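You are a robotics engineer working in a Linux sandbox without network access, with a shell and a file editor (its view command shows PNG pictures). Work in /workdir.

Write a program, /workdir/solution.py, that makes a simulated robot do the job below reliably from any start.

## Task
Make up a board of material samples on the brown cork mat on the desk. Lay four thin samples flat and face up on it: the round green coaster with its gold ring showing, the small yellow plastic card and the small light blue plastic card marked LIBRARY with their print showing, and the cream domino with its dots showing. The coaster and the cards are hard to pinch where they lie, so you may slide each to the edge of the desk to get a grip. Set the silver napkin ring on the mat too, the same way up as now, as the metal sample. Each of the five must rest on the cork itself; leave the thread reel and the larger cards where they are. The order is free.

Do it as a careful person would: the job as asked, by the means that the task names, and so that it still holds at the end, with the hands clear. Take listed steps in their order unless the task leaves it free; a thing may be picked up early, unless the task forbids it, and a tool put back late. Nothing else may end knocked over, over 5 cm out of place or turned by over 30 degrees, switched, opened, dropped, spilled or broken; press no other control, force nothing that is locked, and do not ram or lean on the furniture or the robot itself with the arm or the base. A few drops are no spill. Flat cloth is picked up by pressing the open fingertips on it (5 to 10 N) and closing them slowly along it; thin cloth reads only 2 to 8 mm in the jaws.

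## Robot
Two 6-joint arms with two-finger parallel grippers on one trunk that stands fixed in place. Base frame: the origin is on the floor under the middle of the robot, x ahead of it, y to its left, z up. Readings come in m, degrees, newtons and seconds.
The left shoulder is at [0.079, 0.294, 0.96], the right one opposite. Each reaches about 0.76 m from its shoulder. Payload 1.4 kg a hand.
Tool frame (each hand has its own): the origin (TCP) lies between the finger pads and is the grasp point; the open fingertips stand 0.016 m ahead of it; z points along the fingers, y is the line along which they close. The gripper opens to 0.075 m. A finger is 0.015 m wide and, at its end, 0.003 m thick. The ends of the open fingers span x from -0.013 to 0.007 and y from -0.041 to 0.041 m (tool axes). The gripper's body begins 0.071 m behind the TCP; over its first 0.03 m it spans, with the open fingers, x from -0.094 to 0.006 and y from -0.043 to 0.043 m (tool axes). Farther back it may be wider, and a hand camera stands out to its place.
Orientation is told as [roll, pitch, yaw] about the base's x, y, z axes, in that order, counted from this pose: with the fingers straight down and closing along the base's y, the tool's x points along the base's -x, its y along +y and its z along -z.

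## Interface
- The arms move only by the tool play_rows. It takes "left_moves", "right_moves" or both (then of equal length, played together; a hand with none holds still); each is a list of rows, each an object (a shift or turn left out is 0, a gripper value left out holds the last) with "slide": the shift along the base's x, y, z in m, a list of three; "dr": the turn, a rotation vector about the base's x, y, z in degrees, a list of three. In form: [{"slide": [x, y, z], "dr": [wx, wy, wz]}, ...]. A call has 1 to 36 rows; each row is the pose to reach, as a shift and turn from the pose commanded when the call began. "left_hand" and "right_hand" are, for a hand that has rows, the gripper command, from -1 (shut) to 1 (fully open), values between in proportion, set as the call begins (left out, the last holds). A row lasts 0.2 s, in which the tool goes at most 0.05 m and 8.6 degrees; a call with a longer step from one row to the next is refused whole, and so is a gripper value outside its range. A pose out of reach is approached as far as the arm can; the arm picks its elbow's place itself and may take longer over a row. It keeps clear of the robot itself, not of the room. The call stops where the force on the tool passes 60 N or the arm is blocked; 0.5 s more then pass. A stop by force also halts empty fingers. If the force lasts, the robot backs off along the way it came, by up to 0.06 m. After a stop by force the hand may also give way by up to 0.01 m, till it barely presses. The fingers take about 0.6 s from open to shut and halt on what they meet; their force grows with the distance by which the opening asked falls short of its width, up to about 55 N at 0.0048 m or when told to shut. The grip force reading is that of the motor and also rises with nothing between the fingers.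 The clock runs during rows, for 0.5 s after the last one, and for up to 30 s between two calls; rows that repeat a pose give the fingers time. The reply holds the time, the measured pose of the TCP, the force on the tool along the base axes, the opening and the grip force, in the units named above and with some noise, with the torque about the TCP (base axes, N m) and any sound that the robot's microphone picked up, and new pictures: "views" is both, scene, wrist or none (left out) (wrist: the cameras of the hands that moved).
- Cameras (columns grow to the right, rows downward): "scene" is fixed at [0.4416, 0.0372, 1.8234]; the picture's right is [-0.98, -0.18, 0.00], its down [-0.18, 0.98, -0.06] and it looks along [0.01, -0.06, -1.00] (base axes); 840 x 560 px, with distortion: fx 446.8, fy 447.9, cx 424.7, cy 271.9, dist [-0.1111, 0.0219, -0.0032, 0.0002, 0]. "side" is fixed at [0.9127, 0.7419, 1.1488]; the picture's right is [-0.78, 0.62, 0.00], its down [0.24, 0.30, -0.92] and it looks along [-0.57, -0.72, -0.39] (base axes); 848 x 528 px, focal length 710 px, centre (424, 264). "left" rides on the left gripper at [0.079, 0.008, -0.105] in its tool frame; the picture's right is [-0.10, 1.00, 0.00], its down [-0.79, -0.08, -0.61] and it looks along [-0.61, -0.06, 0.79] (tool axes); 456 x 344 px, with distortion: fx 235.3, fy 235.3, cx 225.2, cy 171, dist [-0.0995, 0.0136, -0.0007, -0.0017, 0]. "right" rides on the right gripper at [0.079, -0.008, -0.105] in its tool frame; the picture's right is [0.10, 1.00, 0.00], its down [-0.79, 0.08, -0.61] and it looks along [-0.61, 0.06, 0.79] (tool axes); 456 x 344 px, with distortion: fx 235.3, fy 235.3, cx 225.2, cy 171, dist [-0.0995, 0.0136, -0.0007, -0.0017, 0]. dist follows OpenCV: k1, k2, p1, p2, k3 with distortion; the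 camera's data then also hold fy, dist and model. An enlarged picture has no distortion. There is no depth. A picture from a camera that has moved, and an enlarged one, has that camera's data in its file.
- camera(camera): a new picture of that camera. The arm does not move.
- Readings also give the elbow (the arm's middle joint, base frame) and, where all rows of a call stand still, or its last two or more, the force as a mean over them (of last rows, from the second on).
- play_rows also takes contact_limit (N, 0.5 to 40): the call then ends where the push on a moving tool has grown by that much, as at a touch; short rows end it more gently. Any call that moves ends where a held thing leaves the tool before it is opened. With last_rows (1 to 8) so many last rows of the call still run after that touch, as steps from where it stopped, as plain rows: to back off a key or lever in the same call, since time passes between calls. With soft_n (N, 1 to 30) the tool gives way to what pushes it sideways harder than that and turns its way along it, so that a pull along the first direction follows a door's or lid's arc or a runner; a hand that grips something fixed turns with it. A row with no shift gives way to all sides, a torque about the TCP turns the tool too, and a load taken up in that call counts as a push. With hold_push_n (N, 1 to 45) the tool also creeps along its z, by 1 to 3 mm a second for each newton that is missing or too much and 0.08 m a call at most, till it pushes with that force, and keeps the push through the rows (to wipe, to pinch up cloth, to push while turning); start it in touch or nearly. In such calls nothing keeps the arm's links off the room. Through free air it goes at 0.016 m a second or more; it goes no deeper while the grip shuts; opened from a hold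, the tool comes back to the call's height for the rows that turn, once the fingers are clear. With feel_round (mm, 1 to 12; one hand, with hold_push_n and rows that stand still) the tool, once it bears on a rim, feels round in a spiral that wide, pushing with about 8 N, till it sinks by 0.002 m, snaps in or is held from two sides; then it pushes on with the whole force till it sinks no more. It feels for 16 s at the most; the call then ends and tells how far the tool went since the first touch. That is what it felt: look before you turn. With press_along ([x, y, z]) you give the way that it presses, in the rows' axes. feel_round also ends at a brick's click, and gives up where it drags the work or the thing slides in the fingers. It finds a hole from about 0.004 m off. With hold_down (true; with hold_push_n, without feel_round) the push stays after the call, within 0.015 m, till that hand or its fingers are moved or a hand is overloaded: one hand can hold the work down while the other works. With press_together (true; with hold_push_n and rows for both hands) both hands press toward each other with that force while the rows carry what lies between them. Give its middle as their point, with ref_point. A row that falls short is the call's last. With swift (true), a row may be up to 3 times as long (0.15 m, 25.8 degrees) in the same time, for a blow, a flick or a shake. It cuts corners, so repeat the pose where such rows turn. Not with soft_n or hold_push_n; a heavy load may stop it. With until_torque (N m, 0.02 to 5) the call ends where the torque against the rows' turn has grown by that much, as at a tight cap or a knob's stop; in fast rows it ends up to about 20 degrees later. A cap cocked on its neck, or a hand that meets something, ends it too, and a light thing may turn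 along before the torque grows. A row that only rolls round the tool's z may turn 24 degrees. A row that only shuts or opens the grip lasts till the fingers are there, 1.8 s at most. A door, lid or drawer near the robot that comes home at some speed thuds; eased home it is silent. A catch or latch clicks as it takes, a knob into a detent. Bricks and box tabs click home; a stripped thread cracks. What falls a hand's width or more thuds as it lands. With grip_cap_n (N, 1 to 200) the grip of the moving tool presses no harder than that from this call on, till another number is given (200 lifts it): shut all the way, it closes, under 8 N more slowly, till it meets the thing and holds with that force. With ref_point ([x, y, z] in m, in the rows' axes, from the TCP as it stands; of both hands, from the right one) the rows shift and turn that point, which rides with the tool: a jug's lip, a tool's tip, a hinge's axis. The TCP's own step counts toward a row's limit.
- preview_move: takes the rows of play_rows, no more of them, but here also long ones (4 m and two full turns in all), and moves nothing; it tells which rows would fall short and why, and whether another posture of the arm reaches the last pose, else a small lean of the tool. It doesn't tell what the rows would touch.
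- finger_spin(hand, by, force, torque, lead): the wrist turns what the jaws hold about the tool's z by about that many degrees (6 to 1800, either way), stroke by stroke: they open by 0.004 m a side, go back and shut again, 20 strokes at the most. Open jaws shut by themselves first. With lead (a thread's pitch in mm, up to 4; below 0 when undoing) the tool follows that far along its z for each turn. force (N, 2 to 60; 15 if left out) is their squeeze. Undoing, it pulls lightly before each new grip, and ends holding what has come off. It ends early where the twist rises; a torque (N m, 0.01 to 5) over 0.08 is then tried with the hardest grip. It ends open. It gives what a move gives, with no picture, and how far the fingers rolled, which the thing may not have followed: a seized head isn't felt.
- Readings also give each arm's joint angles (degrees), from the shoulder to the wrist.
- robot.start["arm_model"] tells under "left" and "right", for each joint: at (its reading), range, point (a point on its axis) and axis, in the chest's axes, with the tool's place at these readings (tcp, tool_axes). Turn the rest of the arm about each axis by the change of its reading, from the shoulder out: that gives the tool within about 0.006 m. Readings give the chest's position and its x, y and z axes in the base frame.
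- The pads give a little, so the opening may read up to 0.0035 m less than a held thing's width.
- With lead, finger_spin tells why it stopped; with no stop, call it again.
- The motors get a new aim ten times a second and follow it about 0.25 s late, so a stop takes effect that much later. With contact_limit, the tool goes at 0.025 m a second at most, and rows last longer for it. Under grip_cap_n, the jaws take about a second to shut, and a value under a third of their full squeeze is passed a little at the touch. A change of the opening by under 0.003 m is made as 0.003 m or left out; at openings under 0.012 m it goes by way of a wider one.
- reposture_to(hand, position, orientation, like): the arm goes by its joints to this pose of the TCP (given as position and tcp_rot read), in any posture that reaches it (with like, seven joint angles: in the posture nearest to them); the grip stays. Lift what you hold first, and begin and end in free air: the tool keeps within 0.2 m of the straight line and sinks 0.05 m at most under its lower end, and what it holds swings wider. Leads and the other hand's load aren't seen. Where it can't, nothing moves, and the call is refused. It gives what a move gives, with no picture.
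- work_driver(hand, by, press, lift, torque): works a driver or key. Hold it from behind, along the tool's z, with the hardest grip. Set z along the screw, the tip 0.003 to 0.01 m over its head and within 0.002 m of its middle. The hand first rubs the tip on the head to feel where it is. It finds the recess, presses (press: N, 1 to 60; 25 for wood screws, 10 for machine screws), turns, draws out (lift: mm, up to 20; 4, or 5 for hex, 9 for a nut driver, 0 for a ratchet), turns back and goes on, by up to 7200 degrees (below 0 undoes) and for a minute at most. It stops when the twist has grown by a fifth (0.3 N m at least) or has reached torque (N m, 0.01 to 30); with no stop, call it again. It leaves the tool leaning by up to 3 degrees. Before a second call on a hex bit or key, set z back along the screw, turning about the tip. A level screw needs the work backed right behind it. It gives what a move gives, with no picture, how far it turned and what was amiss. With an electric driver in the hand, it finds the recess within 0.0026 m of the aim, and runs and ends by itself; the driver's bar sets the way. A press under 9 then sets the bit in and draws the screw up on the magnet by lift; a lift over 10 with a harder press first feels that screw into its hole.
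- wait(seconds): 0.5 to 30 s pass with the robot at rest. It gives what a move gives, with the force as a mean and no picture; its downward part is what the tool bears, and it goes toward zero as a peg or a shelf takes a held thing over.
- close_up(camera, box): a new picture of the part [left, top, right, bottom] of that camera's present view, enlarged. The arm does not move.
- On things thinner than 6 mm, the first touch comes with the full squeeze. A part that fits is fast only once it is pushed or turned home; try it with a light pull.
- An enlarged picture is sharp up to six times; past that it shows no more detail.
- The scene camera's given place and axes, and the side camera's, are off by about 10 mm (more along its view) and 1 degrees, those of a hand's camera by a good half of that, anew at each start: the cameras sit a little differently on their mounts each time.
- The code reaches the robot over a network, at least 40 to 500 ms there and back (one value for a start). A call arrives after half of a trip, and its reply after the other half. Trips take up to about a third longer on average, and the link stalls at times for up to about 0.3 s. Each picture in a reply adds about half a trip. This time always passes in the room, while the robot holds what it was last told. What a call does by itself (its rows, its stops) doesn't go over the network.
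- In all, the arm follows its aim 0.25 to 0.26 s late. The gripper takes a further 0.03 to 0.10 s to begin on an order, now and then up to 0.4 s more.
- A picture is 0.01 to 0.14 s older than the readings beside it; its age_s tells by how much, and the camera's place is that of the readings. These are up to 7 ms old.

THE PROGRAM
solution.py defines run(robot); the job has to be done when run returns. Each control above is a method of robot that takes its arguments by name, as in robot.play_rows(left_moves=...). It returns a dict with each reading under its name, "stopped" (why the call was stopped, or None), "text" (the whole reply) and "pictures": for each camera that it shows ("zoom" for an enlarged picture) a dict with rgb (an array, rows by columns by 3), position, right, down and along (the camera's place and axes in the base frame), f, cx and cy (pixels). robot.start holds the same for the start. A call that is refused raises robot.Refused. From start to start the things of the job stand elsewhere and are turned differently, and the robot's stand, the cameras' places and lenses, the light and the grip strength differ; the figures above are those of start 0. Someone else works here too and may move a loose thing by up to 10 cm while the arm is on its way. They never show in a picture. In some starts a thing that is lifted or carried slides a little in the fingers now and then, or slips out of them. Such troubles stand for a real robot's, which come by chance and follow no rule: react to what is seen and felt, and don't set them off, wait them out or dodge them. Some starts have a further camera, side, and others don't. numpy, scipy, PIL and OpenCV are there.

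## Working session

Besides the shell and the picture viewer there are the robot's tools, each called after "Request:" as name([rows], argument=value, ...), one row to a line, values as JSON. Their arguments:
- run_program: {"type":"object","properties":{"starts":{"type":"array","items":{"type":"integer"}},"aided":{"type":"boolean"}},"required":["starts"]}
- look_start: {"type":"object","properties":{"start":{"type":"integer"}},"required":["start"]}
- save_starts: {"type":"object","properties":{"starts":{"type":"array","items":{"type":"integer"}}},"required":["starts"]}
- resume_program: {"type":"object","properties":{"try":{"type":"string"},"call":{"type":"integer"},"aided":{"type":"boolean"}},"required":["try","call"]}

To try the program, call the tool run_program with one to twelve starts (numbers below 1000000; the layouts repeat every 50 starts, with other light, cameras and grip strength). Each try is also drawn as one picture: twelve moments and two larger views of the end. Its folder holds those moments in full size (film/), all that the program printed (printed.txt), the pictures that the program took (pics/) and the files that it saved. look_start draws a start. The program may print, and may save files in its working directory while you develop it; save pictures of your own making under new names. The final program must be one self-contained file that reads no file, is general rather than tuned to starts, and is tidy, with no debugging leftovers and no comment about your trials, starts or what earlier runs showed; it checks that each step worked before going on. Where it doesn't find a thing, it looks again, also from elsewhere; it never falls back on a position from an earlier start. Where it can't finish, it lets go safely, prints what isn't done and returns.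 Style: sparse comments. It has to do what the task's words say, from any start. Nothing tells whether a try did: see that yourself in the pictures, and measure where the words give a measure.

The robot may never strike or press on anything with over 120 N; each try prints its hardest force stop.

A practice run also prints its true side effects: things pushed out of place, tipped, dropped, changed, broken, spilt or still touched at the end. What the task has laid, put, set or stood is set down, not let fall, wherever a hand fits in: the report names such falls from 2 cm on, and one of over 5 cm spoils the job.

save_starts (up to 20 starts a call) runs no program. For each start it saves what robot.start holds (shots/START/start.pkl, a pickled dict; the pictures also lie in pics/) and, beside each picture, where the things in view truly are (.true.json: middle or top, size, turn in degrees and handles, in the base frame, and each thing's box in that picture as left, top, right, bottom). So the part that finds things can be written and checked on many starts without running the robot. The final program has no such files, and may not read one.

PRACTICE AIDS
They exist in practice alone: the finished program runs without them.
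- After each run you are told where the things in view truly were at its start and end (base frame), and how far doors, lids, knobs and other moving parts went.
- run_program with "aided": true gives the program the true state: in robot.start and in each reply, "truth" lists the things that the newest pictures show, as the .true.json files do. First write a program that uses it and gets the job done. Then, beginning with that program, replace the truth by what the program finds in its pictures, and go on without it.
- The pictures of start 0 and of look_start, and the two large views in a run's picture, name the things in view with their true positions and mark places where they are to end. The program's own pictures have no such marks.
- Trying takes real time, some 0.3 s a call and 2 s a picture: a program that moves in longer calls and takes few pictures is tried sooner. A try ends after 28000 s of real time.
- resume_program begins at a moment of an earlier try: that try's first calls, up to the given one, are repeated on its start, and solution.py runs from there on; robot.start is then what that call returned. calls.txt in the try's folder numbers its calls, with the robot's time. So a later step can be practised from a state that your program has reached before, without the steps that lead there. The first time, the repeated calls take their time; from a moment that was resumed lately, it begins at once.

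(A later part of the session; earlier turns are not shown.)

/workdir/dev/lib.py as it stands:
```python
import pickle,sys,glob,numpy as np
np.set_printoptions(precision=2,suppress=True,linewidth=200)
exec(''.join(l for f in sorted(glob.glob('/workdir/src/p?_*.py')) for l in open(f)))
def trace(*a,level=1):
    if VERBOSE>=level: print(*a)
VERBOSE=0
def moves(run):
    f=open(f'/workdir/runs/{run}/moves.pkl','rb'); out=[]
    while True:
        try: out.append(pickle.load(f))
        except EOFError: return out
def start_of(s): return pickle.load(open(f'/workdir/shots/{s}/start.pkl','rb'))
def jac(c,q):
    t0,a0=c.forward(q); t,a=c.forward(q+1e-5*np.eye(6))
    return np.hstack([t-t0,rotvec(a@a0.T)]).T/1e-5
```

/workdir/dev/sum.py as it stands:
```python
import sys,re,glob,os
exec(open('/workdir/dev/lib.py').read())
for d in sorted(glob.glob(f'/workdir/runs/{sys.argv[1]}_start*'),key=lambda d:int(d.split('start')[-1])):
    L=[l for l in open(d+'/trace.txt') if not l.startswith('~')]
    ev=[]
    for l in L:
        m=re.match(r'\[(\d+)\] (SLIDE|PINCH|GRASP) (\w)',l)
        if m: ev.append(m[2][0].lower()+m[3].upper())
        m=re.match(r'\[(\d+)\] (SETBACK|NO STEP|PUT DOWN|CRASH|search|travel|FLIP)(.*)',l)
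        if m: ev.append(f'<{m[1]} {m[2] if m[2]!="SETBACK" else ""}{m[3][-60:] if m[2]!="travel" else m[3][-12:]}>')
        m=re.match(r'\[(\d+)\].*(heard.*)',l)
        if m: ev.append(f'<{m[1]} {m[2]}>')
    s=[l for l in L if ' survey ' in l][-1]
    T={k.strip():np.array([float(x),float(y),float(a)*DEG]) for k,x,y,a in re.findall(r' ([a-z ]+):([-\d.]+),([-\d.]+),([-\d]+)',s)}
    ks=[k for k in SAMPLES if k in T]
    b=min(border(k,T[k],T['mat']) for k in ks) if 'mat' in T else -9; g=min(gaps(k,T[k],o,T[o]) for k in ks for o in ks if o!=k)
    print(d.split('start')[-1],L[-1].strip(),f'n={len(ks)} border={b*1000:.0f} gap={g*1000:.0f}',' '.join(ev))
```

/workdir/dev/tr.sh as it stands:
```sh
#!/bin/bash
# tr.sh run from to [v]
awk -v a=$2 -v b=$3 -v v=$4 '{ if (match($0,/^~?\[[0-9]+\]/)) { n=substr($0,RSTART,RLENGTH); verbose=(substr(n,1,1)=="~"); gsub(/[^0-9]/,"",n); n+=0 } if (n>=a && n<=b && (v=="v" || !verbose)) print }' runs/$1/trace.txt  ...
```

Request:
run_program(starts=[2,3,4,5,6,7,8,9], aided=true)

```text
start 2: the program ran to its end; ended at 484 s after 299 calls; force stops 0; side effects: none; picture: runs/009_start2/film.png
truly, at the start (base frame, m): coaster middle [0.493, -0.178, 0.735], turned 120.0 degrees; cork mat middle [0.517, 0.129, 0.736], turned -92.0 degrees; expired card middle [0.531, -0.376, 0.733], turned -180.0 degrees; expired card middle [0.496, 0.378, 0.733], turned -71.0 degrees; domino middle [0.61, -0.075, 0.736], turned -82.0 degrees; napkin ring middle [0.68, 0.293, 0.746], turned -107.0 degrees; thread reel middle [0.616, -0.27, 0.755], turned 176.0 degrees; lesson bill middle [0.693, -0.577, 0.733], turned -100.0 degrees; recipe card middle [0.697, -0.387, 0.733], turned -91.0 degrees; rechargeable battery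 middle [0.734, 0.312, 0.757], turned -94.0 degrees
truly, at the end (base frame, m): coaster middle [0.496, 0.068, 0.742], turned 152.0 degrees; cork mat middle [0.517, 0.129, 0.736], turned -92.0 degrees; expired card middle [0.491, 0.199, 0.74], turned -93.0 degrees; expired card middle [0.574, 0.189, 0.74], turned -88.0 degrees; domino middle [0.583, 0.038, 0.743], turned -84.0 degrees; napkin ring middle [0.572, 0.108, 0.753], turned -109.0 degrees
truly, parts that move: label printer power button slides from 0 (shut) to 2 (open) mm: -0 at the start, -0 to -0 on the way, -0 at the end; label printer z key slides from 0 (shut) to 2 (open) mm: -0 at the start, -0 to -0 on the way, -0 at the end; label printer x key slides from 0 (shut) to 2 (open) mm: -0 at the start, -0 to -0 on the way, -0 at the end; battery tester test button slides from 0 (shut) to 2 (open) mm: -0 at the start, -0 to -0 on the way, -0 at the end; label printer clear button slides from 0 (shut) to 2 (open) mm: -0 at the start, -0 to -0 on the way, -0 at the end; label printer c key slides from 0 (shut) to 2 (open) mm: -0 at the start, -0 to -0 on the way, -0 at the end; label printer v key slides from 0 (shut) to 2 (open) mm: -0 at the start, -0 to -0 on the way, -0 at the end; label printer b key slides from 0 (shut) to 2 (open) mm: -0 at the start, -0 to -0 on the way, -0 at the end
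Looking again: the yellow card isn't where it was.
Looking again: the domino isn't where it was.

start 3: the program ran to its end; ended at 518 s after 302 calls; force stops 0; side effects: none; picture: runs/009_start3/film.png
truly, at the start (base frame, m): coaster middle [0.478, -0.221, 0.733], turned 108.0 degrees; cork mat middle [0.578, 0.041, 0.733], turned -98.0 degrees; expired card middle [0.495, -0.472, 0.73], turned -38.0 degrees; expired card middle [0.554, 0.296, 0.73], turned 110.0 degrees; domino middle [0.644, -0.299, 0.734], turned 160.0 degrees; napkin ring middle [0.636, 0.274, 0.744], turned 53.0 degrees
truly, at the end (base frame, m): coaster middle [0.608, -0.029, 0.74], turned 136.0 degrees; cork mat middle [0.578, 0.041, 0.733], turned -98.0 degrees; expired card middle [0.557, 0.116, 0.737], turned 67.0 degrees; expired card middle [0.531, -0.014, 0.737], turned 79.0 degrees; domino middle [0.609, 0.055, 0.741], turned -165.0 degrees; napkin ring middle [0.632, 0.118, 0.751], turned 40.0 degrees
truly, parts that move: label printer power button slides from 0 (shut) to 2 (open) mm: -0 at the start, -0 to -0 on the way, -0 at the end; label printer z key slides from 0 (shut) to 2 (open) mm: -0 at the start, -0 to -0 on the way, -0 at the end; label printer x key slides from 0 (shut) to 2 (open) mm: -0 at the start, -0 to -0 on the way, -0 at the end; label printer clear button slides from 0 (shut) to 2 (open) mm: -0 at the start, -0 to -0 on the way, -0 at the end; label printer c key slides from 0 (shut) to 2 (open) mm: -0 at the start, -0 to -0 on the way, -0 at the end; label printer a key slides from 0 (shut) to 2 (open) mm: -0 at the start, -0 to -0 on the way, -0 at the end; label printer v key slides from 0 (shut) to 2 (open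) mm: -0 at the start, -0 to -0 on the way, -0 at the end; label printer s key slides from 0 (shut) to 2 (open) mm: -0 at the start, -0 to -0 on the way, -0 at the end
Looking again: the coaster isn't where it was.
Looking again: the coaster isn't where it was.
Looking again: the yellow card isn't where it was.
Looking again: the yellow card isn't where it was.
Looking again: the domino isn't where it was.

start 4: the program ran to its end; ended at 633 s after 300 calls; force stops 0; side effects: none; picture: runs/009_start4/film.png
truly, at the start (base frame, m): coaster middle [0.526, -0.172, 0.731], turned -173.0 degrees; cork mat middle [0.581, 0.099, 0.731], turned 95.0 degrees; expired card middle [0.477, -0.352, 0.728], turned -84.0 degrees; expired card middle [0.608, 0.334, 0.728], turned 76.0 degrees; domino middle [0.682, -0.074, 0.732], turned 61.0 degrees; napkin ring middle [0.472, 0.386, 0.742], turned 153.0 degrees
truly, at the end (base frame, m): coaster middle [0.623, 0.055, 0.738], turned -111.0 degrees; cork mat middle [0.584, 0.093, 0.731], turned 96.0 degrees; expired card middle [0.547, 0.155, 0.735], turned -80.0 degrees; expired card middle [0.624, 0.166, 0.735], turned 79.0 degrees; domino middle [0.544, -0.005, 0.739], turned 9.0 degrees; napkin ring middle [0.536, 0.058, 0.749], turned 150.0 degrees
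truly, parts that move: label printer power button slides from 0 (shut) to 2 (open) mm: -0 at the start, -0 to -0 on the way, -0 at the end; label printer z key slides from 0 (shut) to 2 (open) mm: -0 at the start, -0 to -0 on the way, -0 at the end; label printer a key slides from 0 (shut) to 2 (open) mm: -0 at the start, -0 to -0 on the way, -0 at the end; label printer x key slides from 0 (shut) to 2 (open) mm: -0 at the start, -0 to -0 on the way, -0 at the end; label printer s key slides from 0 (shut) to 2 (open) mm: -0 at the start, -0 to -0 on the way, -0 at the end; battery tester test button slides from 0 (shut) to 2 (open) mm: -0 at the start, -0 to -0 on the way, -0 at the end; label printer clear button slides from 0 (shut) to 2 (open) mm: -0 at the start, -0 to -0 on the way, -0 at the end; label printer c key slides from 0 (shut) to 2 (open) mm: -0 at the start, -0 to -0 on the way, -0 at the end
Looking again: the blue card isn't where it was.
Looking again: the domino isn't where it was.

start 5: the program ran to its end; ended at 490 s after 242 calls; force stops 0; side effects: none; picture: runs/009_start5/film.png
truly, at the start (base frame, m): coaster middle [0.467, -0.263, 0.742], turned 167.0 degrees; cork mat middle [0.566, -0.035, 0.742], turned -97.0 degrees; expired card middle [0.474, -0.377, 0.739], turned 6.0 degrees; expired card middle [0.541, 0.265, 0.739], turned -110.0 degrees; domino middle [0.622, -0.217, 0.743], turned -97.0 degrees; napkin ring middle [0.509, 0.166, 0.753], turned 21.0 degrees; thread reel middle [0.578, -0.385, 0.761], turned 173.0 degrees
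truly, at the end (base frame, m): coaster middle [0.586, -0.108, 0.749], turned -169.0 degrees; cork mat middle [0.558, -0.037, 0.742], turned -99.0 degrees; expired card middle [0.539, 0.042, 0.746], turned 82.0 degrees; expired card middle [0.52, -0.057, 0.746], turned -128.0 degrees; domino middle [0.492, -0.13, 0.75], turned -10.0 degrees; napkin ring middle [0.597, 0.055, 0.76], turned 17.0 degrees; thread reel middle [0.578, -0.385, 0.761], turned 173.0 degrees
truly, parts that move: label printer power button slides from 0 (shut) to 2 (open) mm: -0 at the start, -0 to -0 on the way, -0 at the end; label printer z key slides from 0 (shut) to 2 (open) mm: -0 at the start, -0 to -0 on the way, -0 at the end; label printer x key slides from 0 (shut) to 2 (open) mm: -0 at the start, -0 to -0 on the way, -0 at the end; battery tester test button slides from 0 (shut) to 2 (open) mm: -0 at the start, -0 to -0 on the way, -0 at the end; laminator power switch turns from 0 (shut) to 20 (open) degrees: -0 at the start, -0 to -0 on the way, -0 at the end; label printer clear button slides from 0 (shut) to 2 (open) mm: -0 at the start, -0 to -0 on the way, -0 at the end; label printer c key slides from 0 (shut) to 2 (open) mm: -0 at the start, -0 to -0 on the way, -0 at the end; label printer v key slides from 0 (shut) to 2 (open) mm: -0 at the start, -0 to -0 on the way, -0 at the end
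Looking again: the domino isn't where it was.

start 6: the program ran to its end; ended at 455 s after 281 calls; force stops 0; side effects: none; picture: runs/009_start6/film.png
truly, at the start (base frame, m): coaster middle [0.545, -0.137, 0.728], turned -178.0 degrees; cork mat middle [0.585, 0.112, 0.729], turned -60.0 degrees; expired card middle [0.627, -0.293, 0.726], turned -153.0 degrees; expired card middle [0.524, 0.37, 0.726], turned -118.0 degrees; domino middle [0.674, -0.079, 0.729], turned -159.0 degrees; napkin ring middle [0.69, 0.401, 0.739], turned 102.0 degrees; rechargeable battery middle [0.743, 0.329, 0.75], turned -86.0 degrees; rechargeable battery middle [0.739, 0.379, 0.75], turned -86.0 degrees
truly, at the end (base frame, m): coaster middle [0.644, 0.077, 0.735], turned -114.0 degrees; cork mat middle [0.585, 0.112, 0.729], turned -60.0 degrees; expired card middle [0.561, 0.116, 0.733], turned -130.0 degrees; expired card middle [0.519, 0.167, 0.733], turned -140.0 degrees; domino middle [0.591, -0.003, 0.736], turned -150.0 degrees; napkin ring middle [0.587, 0.217, 0.746], turned 97.0 degrees
truly, parts that move: label printer power button slides from 0 (shut) to 2 (open) mm: -0 at the start, -0 to -0 on the way, -0 at the end; label printer z key slides from 0 (shut) to 2 (open) mm: -0 at the start, -0 to -0 on the way, -0 at the end; label printer a key slides from 0 (shut) to 2 (open) mm: -0 at the start, -0 to -0 on the way, -0 at the end; battery tester test button slides from 0 (shut) to 2 (open) mm: -0 at the start, -0 to -0 on the way, -0 at the end; laminator power switch turns from 0 (shut) to 20 (open) degrees: -0 at the start, -0 to -0 on the way, -0 at the end; label printer clear button slides from 0 (shut) to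 2 (open) mm: -0 at the start, -0 to -0 on the way, -0 at the end; label printer x key slides from 0 (shut) to 2 (open) mm: -0 at the start, -0 to -0 on the way, -0 at the end; label printer c key slides from 0 (shut) to 2 (open) mm: -0 at the start, -0 to -0 on the way, -0 at the end
Looking again: the coaster isn't where it was.
Looking again: the domino isn't where it was.

start 7: the program ran to its end; ended at 631 s after 366 calls; force stops 0; side effects: none; picture: runs/009_start7/film.png
truly, at the start (base frame, m): coaster middle [0.527, -0.173, 0.731], turned -178.0 degrees; cork mat middle [0.571, 0.004, 0.732], turned -4.0 degrees; expired card middle [0.552, -0.301, 0.729], turned 44.0 degrees; expired card middle [0.625, 0.235, 0.729], turned -166.0 degrees; domino middle [0.724, -0.204, 0.732], turned 65.0 degrees; napkin ring middle [0.588, 0.321, 0.742], turned -64.0 degrees
truly, at the end (base frame, m): coaster middle [0.53, -0.023, 0.738], turned -177.0 degrees; cork mat middle [0.574, 0.003, 0.732], turned -4.0 degrees; expired card middle [0.651, 0.028, 0.736], turned 22.0 degrees; expired card middle [0.51, 0.064, 0.736], turned -180.0 degrees; domino middle [0.637, -0.049, 0.739], turned 20.0 degrees; napkin ring middle [0.593, 0.067, 0.749], turned -88.0 degrees
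truly, parts that move: label printer power button slides from 0 (shut) to 2 (open) mm: -0 at the start, -0 to -0 on the way, -0 at the end; label printer z key slides from 0 (shut) to 2 (open) mm: -0 at the start, -0 to -0 on the way, -0 at the end; label printer x key slides from 0 (shut) to 2 (open) mm: -0 at the start, -0 to -0 on the way, -0 at the end; label printer a key slides from 0 (shut) to 2 (open) mm: -0 at the start, -0 to -0 on the way, -0 at the end; label printer clear button slides from 0 (shut) to 2 (open) mm: -0 at the start, -0 to -0 on the way, -0 at the end; label printer c key slides from 0 (shut) to 2 (open) mm: -0 at the start, -0 to -0 on the way, -0 at the end; label printer s key slides from 0 (shut) to 2 (open) mm: -0 at the start, -0 to -0 on the way, -0 at the end; label printer v key slides from 0 (shut) to 2 (open) mm: -0 at the start, -0 to -0 on the way, -0 at the end
Looking again: the coaster isn't where it was.
Looking again: the coaster isn't where it was.
Looking again: the domino isn't where it was.
Looking again: the domino isn't where it was.
Looking again: the domino isn't where it was.

start 8: the program ran to its end; ended at 560 s after 258 calls; force stops 0; side effects: none; picture: runs/009_start8/film.png
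truly, at the start (base frame, m): coaster middle [0.53, -0.2, 0.743], turned -52.0 degrees; cork mat middle [0.547, 0.036, 0.743], turned 90.0 degrees; expired card middle [0.521, -0.431, 0.74], turned -93.0 degrees; expired card middle [0.556, 0.264, 0.74], turned -100.0 degrees; domino middle [0.708, -0.028, 0.744], turned 104.0 degrees; napkin ring middle [0.602, 0.36, 0.754], turned 161.0 degrees
truly, at the end (base frame, m): coaster middle [0.529, -0.019, 0.75], turned -48.0 degrees; cork mat middle [0.548, 0.044, 0.743], turned 91.0 degrees; expired card middle [0.525, 0.109, 0.747], turned -88.0 degrees; expired card middle [0.603, 0.12, 0.747], turned -96.0 degrees; domino middle [0.609, -0.04, 0.751], turned 91.0 degrees; napkin ring middle [0.59, 0.039, 0.761], turned 134.0 degrees
truly, parts that move: label printer power button slides from 0 (shut) to 2 (open) mm: -0 at the start, -0 to -0 on the way, -0 at the end; label printer clear button slides from 0 (shut) to 2 (open) mm: -0 at the start, -0 to -0 on the way, -0 at the end; label printer z key slides from 0 (shut) to 2 (open) mm: -0 at the start, -0 to -0 on the way, -0 at the end; battery tester test button slides from 0 (shut) to 2 (open) mm: -0 at the start, -0 to -0 on the way, -0 at the end; label printer print button slides from 0 (shut) to 2 (open) mm: -0 at the start, -0 to -0 on the way, -0 at the end; label printer b key slides from 0 (shut) to 2 (open) mm: -0 at the start, -0 to -0 on the way, -0 at the end; label printer n key slides from 0 (shut) to 2 (open) mm: -0 at the start, -0 to -0 on the way, -0 at the end; label printer v key slides from 0 (shut) to 2 (open) mm: -0 at the start, -0 to -0 on the way, -0 at the end
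Looking again: the domino isn't where it was.

start 9: the program ran to its end; ended at 494 s after 269 calls; force stops 0; side effects: none; picture: runs/009_start9/film.png
truly, at the start (base frame, m): coaster middle [0.485, -0.171, 0.739], turned -135.0 degrees; cork mat middle [0.55, 0.077, 0.739], turned 94.0 degrees; expired card middle [0.549, -0.315, 0.736], turned 29.0 degrees; expired card middle [0.494, 0.375, 0.736], turned 132.0 degrees; domino middle [0.67, -0.118, 0.74], turned -97.0 degrees; napkin ring middle [0.538, 0.276, 0.75], turned 157.0 degrees; thread reel middle [0.64, -0.318, 0.758], turned 177.0 degrees
truly, at the end (base frame, m): coaster middle [0.531, 0.007, 0.746], turned -116.0 degrees; cork mat middle [0.551, 0.077, 0.739], turned 94.0 degrees; expired card middle [0.515, 0.142, 0.743], turned 99.0 degrees; expired card middle [0.598, 0.144, 0.743], turned 101.0 degrees; domino middle [0.624, -0.005, 0.747], turned -82.0 degrees; napkin ring middle [0.595, 0.063, 0.757], turned 139.0 degrees
truly, parts that move: label printer power button slides from 0 (shut) to 2 (open) mm: -0 at the start, -0 to -0 on the way, -0 at the end; label printer z key slides from 0 (shut) to 2 (open) mm: -0 at the start, -0 to -0 on the way, -0 at the end; label printer x key slides from 0 (shut) to 2 (open) mm: -0 at the start, -0 to -0 on the way, -0 at the end; battery tester test button slides from 0 (shut) to 2 (open) mm: -0 at the start, -0 to -0 on the way, -0 at the end; label printer clear button slides from 0 (shut) to 2 (open) mm: -0 at the start, -0 to -0 on the way, -0 at the end; label printer print button slides from 0 (shut) to 2 (open) mm: -0 at the start, -0 to -0 on the way, -0 at the end; label printer c key slides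 from 0 (shut) to 2 (open) mm: -0 at the start, -0 to -0 on the way, -0 at the end; label printer v key slides from 0 (shut) to 2 (open) mm: -0 at the start, -0 to -0 on the way, -0 at the end
Looking again: the coaster isn't where it was.
Looking again: the blue card isn't where it was.
Looking again: the domino isn't where it was.
```

```bash
cd /workdir; python3 dev/sum.py 009
```

```text
2 [299] cpu 43.19 n=5 border=8 gap=16 sC pC sY sY pY <155  the yellow card isn't where it was> pY sB pB gD <242  the domino isn't where it was> gD gR
3 [302] cpu 48.62 n=5 border=7 gap=5 sC <60  the coaster isn't where it was> sC pC <89  the coaster isn't where it was> pC sY sY <147  the yellow card isn't where it was> sY pY <174  the yellow card isn't where it was> pY sB pB gD <253  the domino isn't where it was> gD gR
4 [300] cpu 44.42 n=5 border=9 gap=11 sC pC sY pY sB pB <165  the blue card isn't where it was> pB sB sD sD gD <250  the domino isn't where it was> gD gR
5 [242] cpu 36.24 n=5 border=8 gap=6 sC pC sY pY sB pB gD <190  the domino isn't where it was> gD gR
6 [281] cpu 40.04 n=5 border=13 gap=6 sC <69  the coaster isn't where it was> sC pC sY pY sB pB gD <226  the domino isn't where it was> gD gR
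7 [366] cpu 54.11 n=5 border=5 gap=8 sC sC <83  the coaster isn't where it was> sC pC <108  the coaster isn't where it was> pC sY sY pY sB sB pB sD <263  the domino isn't where it was> sD sD <287  the domino isn't where it was> sD gD <314  the domino isn't where it was> gR gD
8 [258] cpu 36.8 n=5 border=7 gap=12 sC pC sY pY sB pB sD gD <207  the domino isn't where it was> gD gR
9 [269] cpu 38.58 n=5 border=11 gap=13 sC <63  the coaster isn't where it was> sC pC sY pY sB <159  the blue card isn't where it was> sB pB gD <215  the domino isn't where it was> gD gR
```

```bash
cd /workdir && for s in 2 3 4 6 7 9; do echo "== $s"; dev/tr.sh 009_start$s 0 999 | grep -B3 'SETBACK the [cyb]' | grep -v -e reached -e '^--' -e 'there?' -e pressed -e PINCH| cut -c1-150; done; for s in 4 5 7 8; do echo "== mat $s"; dev/tr.sh 009_start$s 5 999 | grep -v -e sight -e survey -e follow -e there -e reached| grep -B3 -A1 'TRUE cork' | cut -c1-130 | head -16; done
```

```text
== 2
[155] sight right [('yellow card', 52, 1.0)] [-14.54 7.43 0.81] [0.05 0.9 1.21]
[155] follow yellow card 52 1.0 [14.53 -9.2 -1.52]
[155] SETBACK the yellow card isn't where it was
== 3
[60] follow coaster 74 0.5974 [-0.7501 -0.6554 0. ]
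[60] SETBACK the coaster isn't where it was
[89] sight right [('mat', 39, 1.0), ('coaster', 48, 1.0)] [-19.04 0.77 2.22] [-0.2155 0.5462 -0.1839]
[89] follow coaster 48 1.0 [16.77 0.77 0. ]
[89] SETBACK the coaster isn't where it was
[147] follow yellow card 73 0.5 [-1.76 -0.12 0.2 ]
[147] SETBACK the yellow card isn't where it was
[174] sight right [('mat', 25, 0.92), ('yellow card', 35, 1.0)] [-18.95 -0.06 2.03] [ 0.1563 0.5148 -0.0569]
[174] follow yellow card 35 1.0 [17.26 0.54 0.59]
[174] SETBACK the yellow card isn't where it was
== 4
[165] sight left [('mat', 73, 1.0), ('coaster', 20, 0.85), ('yellow card', 44, 1.0)] [-5.48 -1.12 2.8 ] [ 0.326 0.183 -0.4184]
[165] SETBACK the blue card isn't where it was
== 6
[69] follow coaster 75 0.5641 [-0.6738 -0.5021 0. ]
[69] SETBACK the coaster isn't where it was
== 7
[83] follow coaster 58 0.541 [-2.63 0.7 0. ]
[83] SETBACK the coaster isn't where it was
[108] sight right [('mat', 78, 0.9), ('coaster', 47, 0.98)] [ 4.92 -0.17 9.84] [-0.0619 0.0258 -0.379 ]
[108] follow coaster 47 0.78 [-14.28 -0.09 0. ]
[108] SETBACK the coaster isn't where it was
== 9
[63] follow coaster 74 0.5974 [-0.27 -1.48 0. ]
[63] SETBACK the coaster isn't where it was
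[159] SETBACK the blue card isn't where it was
== mat 4
[94] TRUE coaster (0.621, 0.062, 0.75) -112.0 16
[94] lowered [1.52 1.71 1.91]
[95] TRUE coaster (0.621, 0.061, 0.738) -112.0 0
[95] TRUE cork mat (0.582, 0.099, 0.731) 95.0 0
[101] SLIDE yellow card right [ 0.4737 -0.3473 0.4521 -0.3479] [-10. 70. 0.] -0.0088
--
[272] TRUE domino (0.541, 0.0, 0.739) 9.0 0
[273] TRUE domino (0.542, 0.001, 0.739) 9.0 0
[274] TRUE coaster (0.621, 0.066, 0.738) -112.0 0
[274] TRUE cork mat (0.582, 0.104, 0.731) 95.0 0
[274] TRUE expired card (0.546, 0.165, 0.735) -81.0 0
--
[291] TRUE napkin ring (0.534, 0.07, 0.752) 150.0 0
[292] TRUE napkin ring (0.534, 0.07, 0.749) 150.0 0
[293] TRUE coaster (0.621, 0.067, 0.738) -113.0 0
[293] TRUE cork mat (0.582, 0.106, 0.731) 94.0 0
== mat 5
[208] TRUE domino (0.504, -0.131, 0.754) -8.0 1
[209] TRUE domino (0.501, -0.131, 0.75) -7.0 0
[210] TRUE coaster (0.593, -0.105, 0.749) -167.0 0
[210] TRUE cork mat (0.565, -0.035, 0.742) -97.0 0
[210] TRUE expired card (0.527, -0.057, 0.746) -126.0 0
[210] TRUE domino (0.502, -0.13, 0.75) -8.0 0
[211] TRUE coaster (0.586, -0.108, 0.749) -169.0 0
[211] TRUE cork mat (0.558, -0.037, 0.742) -99.0 0
[211] TRUE expired card (0.538, 0.042, 0.746) 82.0 0
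== mat 7
[246] TRUE expired card (0.479, 0.191, 0.736) -165.0 10
[246] pinched 0.0001 53.2 [-0.8148 0.9346 -0.8462]
[247] TRUE coaster (0.529, -0.023, 0.738) -177.0 0
[247] TRUE cork mat (0.574, 0.003, 0.732) -4.0 0
[247] TRUE expired card (0.65, 0.028, 0.736) 22.0 0
== mat 8
[224] SET domino [ 0.6 -0.05 -1.57] 48.0 [ 28.17 -25.37 48.74 29.91 -17.32 20.44]
[225] TRUE domino (0.608, -0.047, 0.755) 91.0 1
[226] TRUE domino (0.607, -0.047, 0.751) 91.0 0
[227] TRUE cork mat (0.547, 0.037, 0.743) 90.0 0
[227] TRUE domino (0.607, -0.048, 0.751) 91.0 0
[228] TRUE coaster (0.529, -0.019, 0.75) -48.0 0
[228] TRUE cork mat (0.548, 0.044, 0.743) 91.0 0
[228] TRUE expired card (0.525, 0.109, 0.747) -88.0 0
```

```bash
cd /workdir && dev/tr.sh 009_start3 87 104 v | grep -v -e survey -e layout | cut -c1-170; for s in 4 7 8; do echo == $s; dev/tr.sh 009_start$s 0 999 v | grep -A22 'SET ring' | grep -e play -e napkin -e 'cork' | cut -c1-130| head -14; done
```

```text
[87] PINCH coaster right depth 0.019 bite 0.0239 10.0 0.6964 [ 47.53 -28.62 113.78 -33.05 -78.26 -33.45]
~[87] travel right [ 54.93 -46.19 109.79 23.6 -80.07 2.13] arch 0.0 0
~[88] play right 165.4 [ 0.407 -0.1961 0.8136] w 0.0747 0.0 F [1.0, -3.4, 3.3]
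[89] sight right [('mat', 39, 1.0), ('coaster', 48, 1.0)] [-19.04 0.77 2.22] [-0.2155 0.5462 -0.1839]
[89] follow coaster 48 1.0 [16.77 0.77 0. ]
[89] there? coaster [16.77 0.77]
[89] SETBACK the coaster isn't where it was
~[89] travel right [-49.41 -91.65 99.31 72.37 0.77 -4.34] arch 3.0 0
~[90] play right 171.5 [ 0.2603 -0.4848 0.934 ] w 0.0747 0.0 F [0.6, -0.2, 0.0]
[94] PINCH coaster right depth 0.019 bite 0.0238 10.0 0.6962 [ 47.53 -28.63 113.78 -33.03 -78.26 -33.44]
~[94] travel right [ 54.93 -46.18 109.78 23.6 -80.07 2.13] arch 0.0 0
~[95] play right 180.7 [ 0.4074 -0.1971 0.8133] w 0.0747 0.1 F [0.5, -1.7, 2.7]
[96] sight right [('mat', 40, 0.97), ('coaster', 45, 1.0)] [-19.39 1.57 1.82] [-0.344 0.4101 -0.2565]
[96] follow coaster 45 1.0 [17.12 0.17 0. ]
[96] there? coaster [17.12 0.17]
~[97] play right 183.0 [ 0.4101 -0.1946 0.735 ] w 0.0356 0.1 F [0.2, -1.2, 4.8]
~[97] miss [ 0.4284 0.8768 -0.9116]
[97] reached [ 0.4101 -0.1947 0.735 ] miss [ 0.4284 0.8768 -0.9116]
~[98] play right 185.0 [ 0.4421 -0.2235 0.735 ] w 0.0356 0.0 F [-1.3, 0.5, 1.5]
~[98] miss [-1.73 -1.76 -0.57]
~[99] play right 185.8 [ 0.4448 -0.2188 0.7351] w 0.0356 0.0 F [-0.6, 1.1, 3.6]
~[99] miss [ 1.67 0.71 -1. ]
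~[100] play right 186.6 [ 0.4419 -0.221 0.7344] w 0.0356 0.1 F [0.4, 0.5, -3.9]
~[100] miss [-1.55 -1.39 -1.75]
~[101] play right 187.4 [ 0.4425 -0.2227 0.7357] w 0.0356 0.1 F [0.8, 0.4, -2.8]
[101] reached [ 0.4424 -0.2217 0.7356] miss [-1. -1.37 -0.3 ]
~[102] play right 189.0 [ 0.4433 -0.2206 0.7366] w 0.0148 0.1 F [-0.1, 1.4, -2.5]
[103] TRUE coaster (0.439, -0.222, 0.742) 107.0 10
~[103] play right 190.6 [ 0.442 -0.2216 0.7507] w 0.005 55.3 F [1.9, 0.1, -4.2]
[103] pinched 0.005 55.3 [-1.41 -1.49 0.28]
[104] TRUE coaster (0.468, -0.221, 0.75) 107.0 10
~[104] play right 192.0 [ 0.464 -0.222 0.76 ] w 0.005 54.8 F [-0.7, -0.6, -3.1]
== 4
[291] TRUE napkin ring (0.534, 0.07, 0.752) 150.0 0
~[291] play left 617.8 [0.538 0.0769 0.7557] w 0.0437 56.2 F [2.5, -2.8, 0.0]
[292] TRUE napkin ring (0.534, 0.07, 0.749) 150.0 0
~[292] play left 619.5 [0.5362 0.0744 0.7515] w 0.0437 56.1 F [-0.7, 0.9, 4.0]
[293] TRUE cork mat (0.582, 0.106, 0.731) 94.0 0
[293] TRUE napkin ring (0.534, 0.071, 0.749) 149.0 0
~[293] play left 621.1 [0.5351 0.0761 0.7459] w 0.0449 0.4 F [-3.0, 1.3, 2.0]
[294] TRUE cork mat (0.584, 0.093, 0.731) 96.0 0
[294] TRUE napkin ring (0.536, 0.058, 0.749) 150.0 0
~[294] play left 622.4 [0.5359 0.0773 0.7463] w 0.0749 0.1 F [-1.0, 0.7, 1.7]
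~[295] play left 624.5 [0.5408 0.0744 0.7863] w 0.0749 0.1 F [2.4, -2.8, -2.6]
== 7
[331] TRUE napkin ring (0.593, 0.067, 0.75) -88.0 0
~[331] play left 579.2 [0.6099 0.0724 0.7579] w 0.041 51.4 F [-3.6, 2.5, 2.0]
[332] TRUE napkin ring (0.593, 0.066, 0.75) -88.0 0
~[332] play left 580.8 [0.6092 0.0708 0.7573] w 0.041 51.4 F [0.4, 0.3, 5.4]
[333] TRUE napkin ring (0.593, 0.067, 0.749) -88.0 0
~[333] play left 582.7 [0.6094 0.0718 0.7585] w 0.044 0.0 F [-0.5, -0.2, -0.3]
~[334] play left 583.7 [0.6087 0.0728 0.7564] w 0.075 0.1 F [2.7, -0.6, 0.1]
~[335] play left 585.3 [0.6067 0.0712 0.7812] w 0.075 0.1 F [1.8, -0.6, -2.0]
~[336] play left 591.3 [0.2415 0.5056 0.9367] w 0.075 0.0 F [3.1, 2.0, 0.7]
~[341] play right 598.5 [ 0.6562 -0.1812 0.8083] w 0.054 0.1 F [-8.9, -0.3, -0.1]
~[343] play right 601.5 [ 0.6695 -0.1597 0.7513] w 0.054 0.1 F [-6.3, -1.1, 1.7]
== 8
[247] TRUE napkin ring (0.59, 0.039, 0.764) 134.0 1
~[247] play left 540.9 [0.5856 0.0342 0.7515] w 0.0409 56.5 F [-12.7, 7.1, 1.6]
[248] TRUE napkin ring (0.593, 0.038, 0.766) 135.0 0
~[248] play left 542.0 [0.5901 0.0333 0.7554] w 0.0409 57.1 F [12.7, -6.2, -3.0]
[249] TRUE napkin ring (0.594, 0.037, 0.769) 134.0 1
~[249] play left 543.2 [0.5893 0.0305 0.7574] w 0.0409 57.3 F [11.9, -6.3, -2.8]
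[250] TRUE napkin ring (0.59, 0.039, 0.761) 134.0 0
~[250] play left 545.1 [0.586 0.0348 0.7473] w 0.0409 57.1 F [-6.8, 3.6, 3.0]
~[251] play left 547.6 [0.5867 0.0346 0.7488] w 0.0449 0.0 F [-1.0, -0.3, -0.2]
~[252] play left 549.0 [0.5866 0.0351 0.7484] w 0.063 0.1 F [-2.4, 1.8, 0.1]
~[253] play left 551.1 [0.589 0.031 0.7882] w 0.063 0.1 F [-4.3, 2.1, -1.4]
~[254] play left 557.6 [0.2248 0.5046 0.9251] w 0.0749 0.1 F [2.2, 2.1, 1.1]
```

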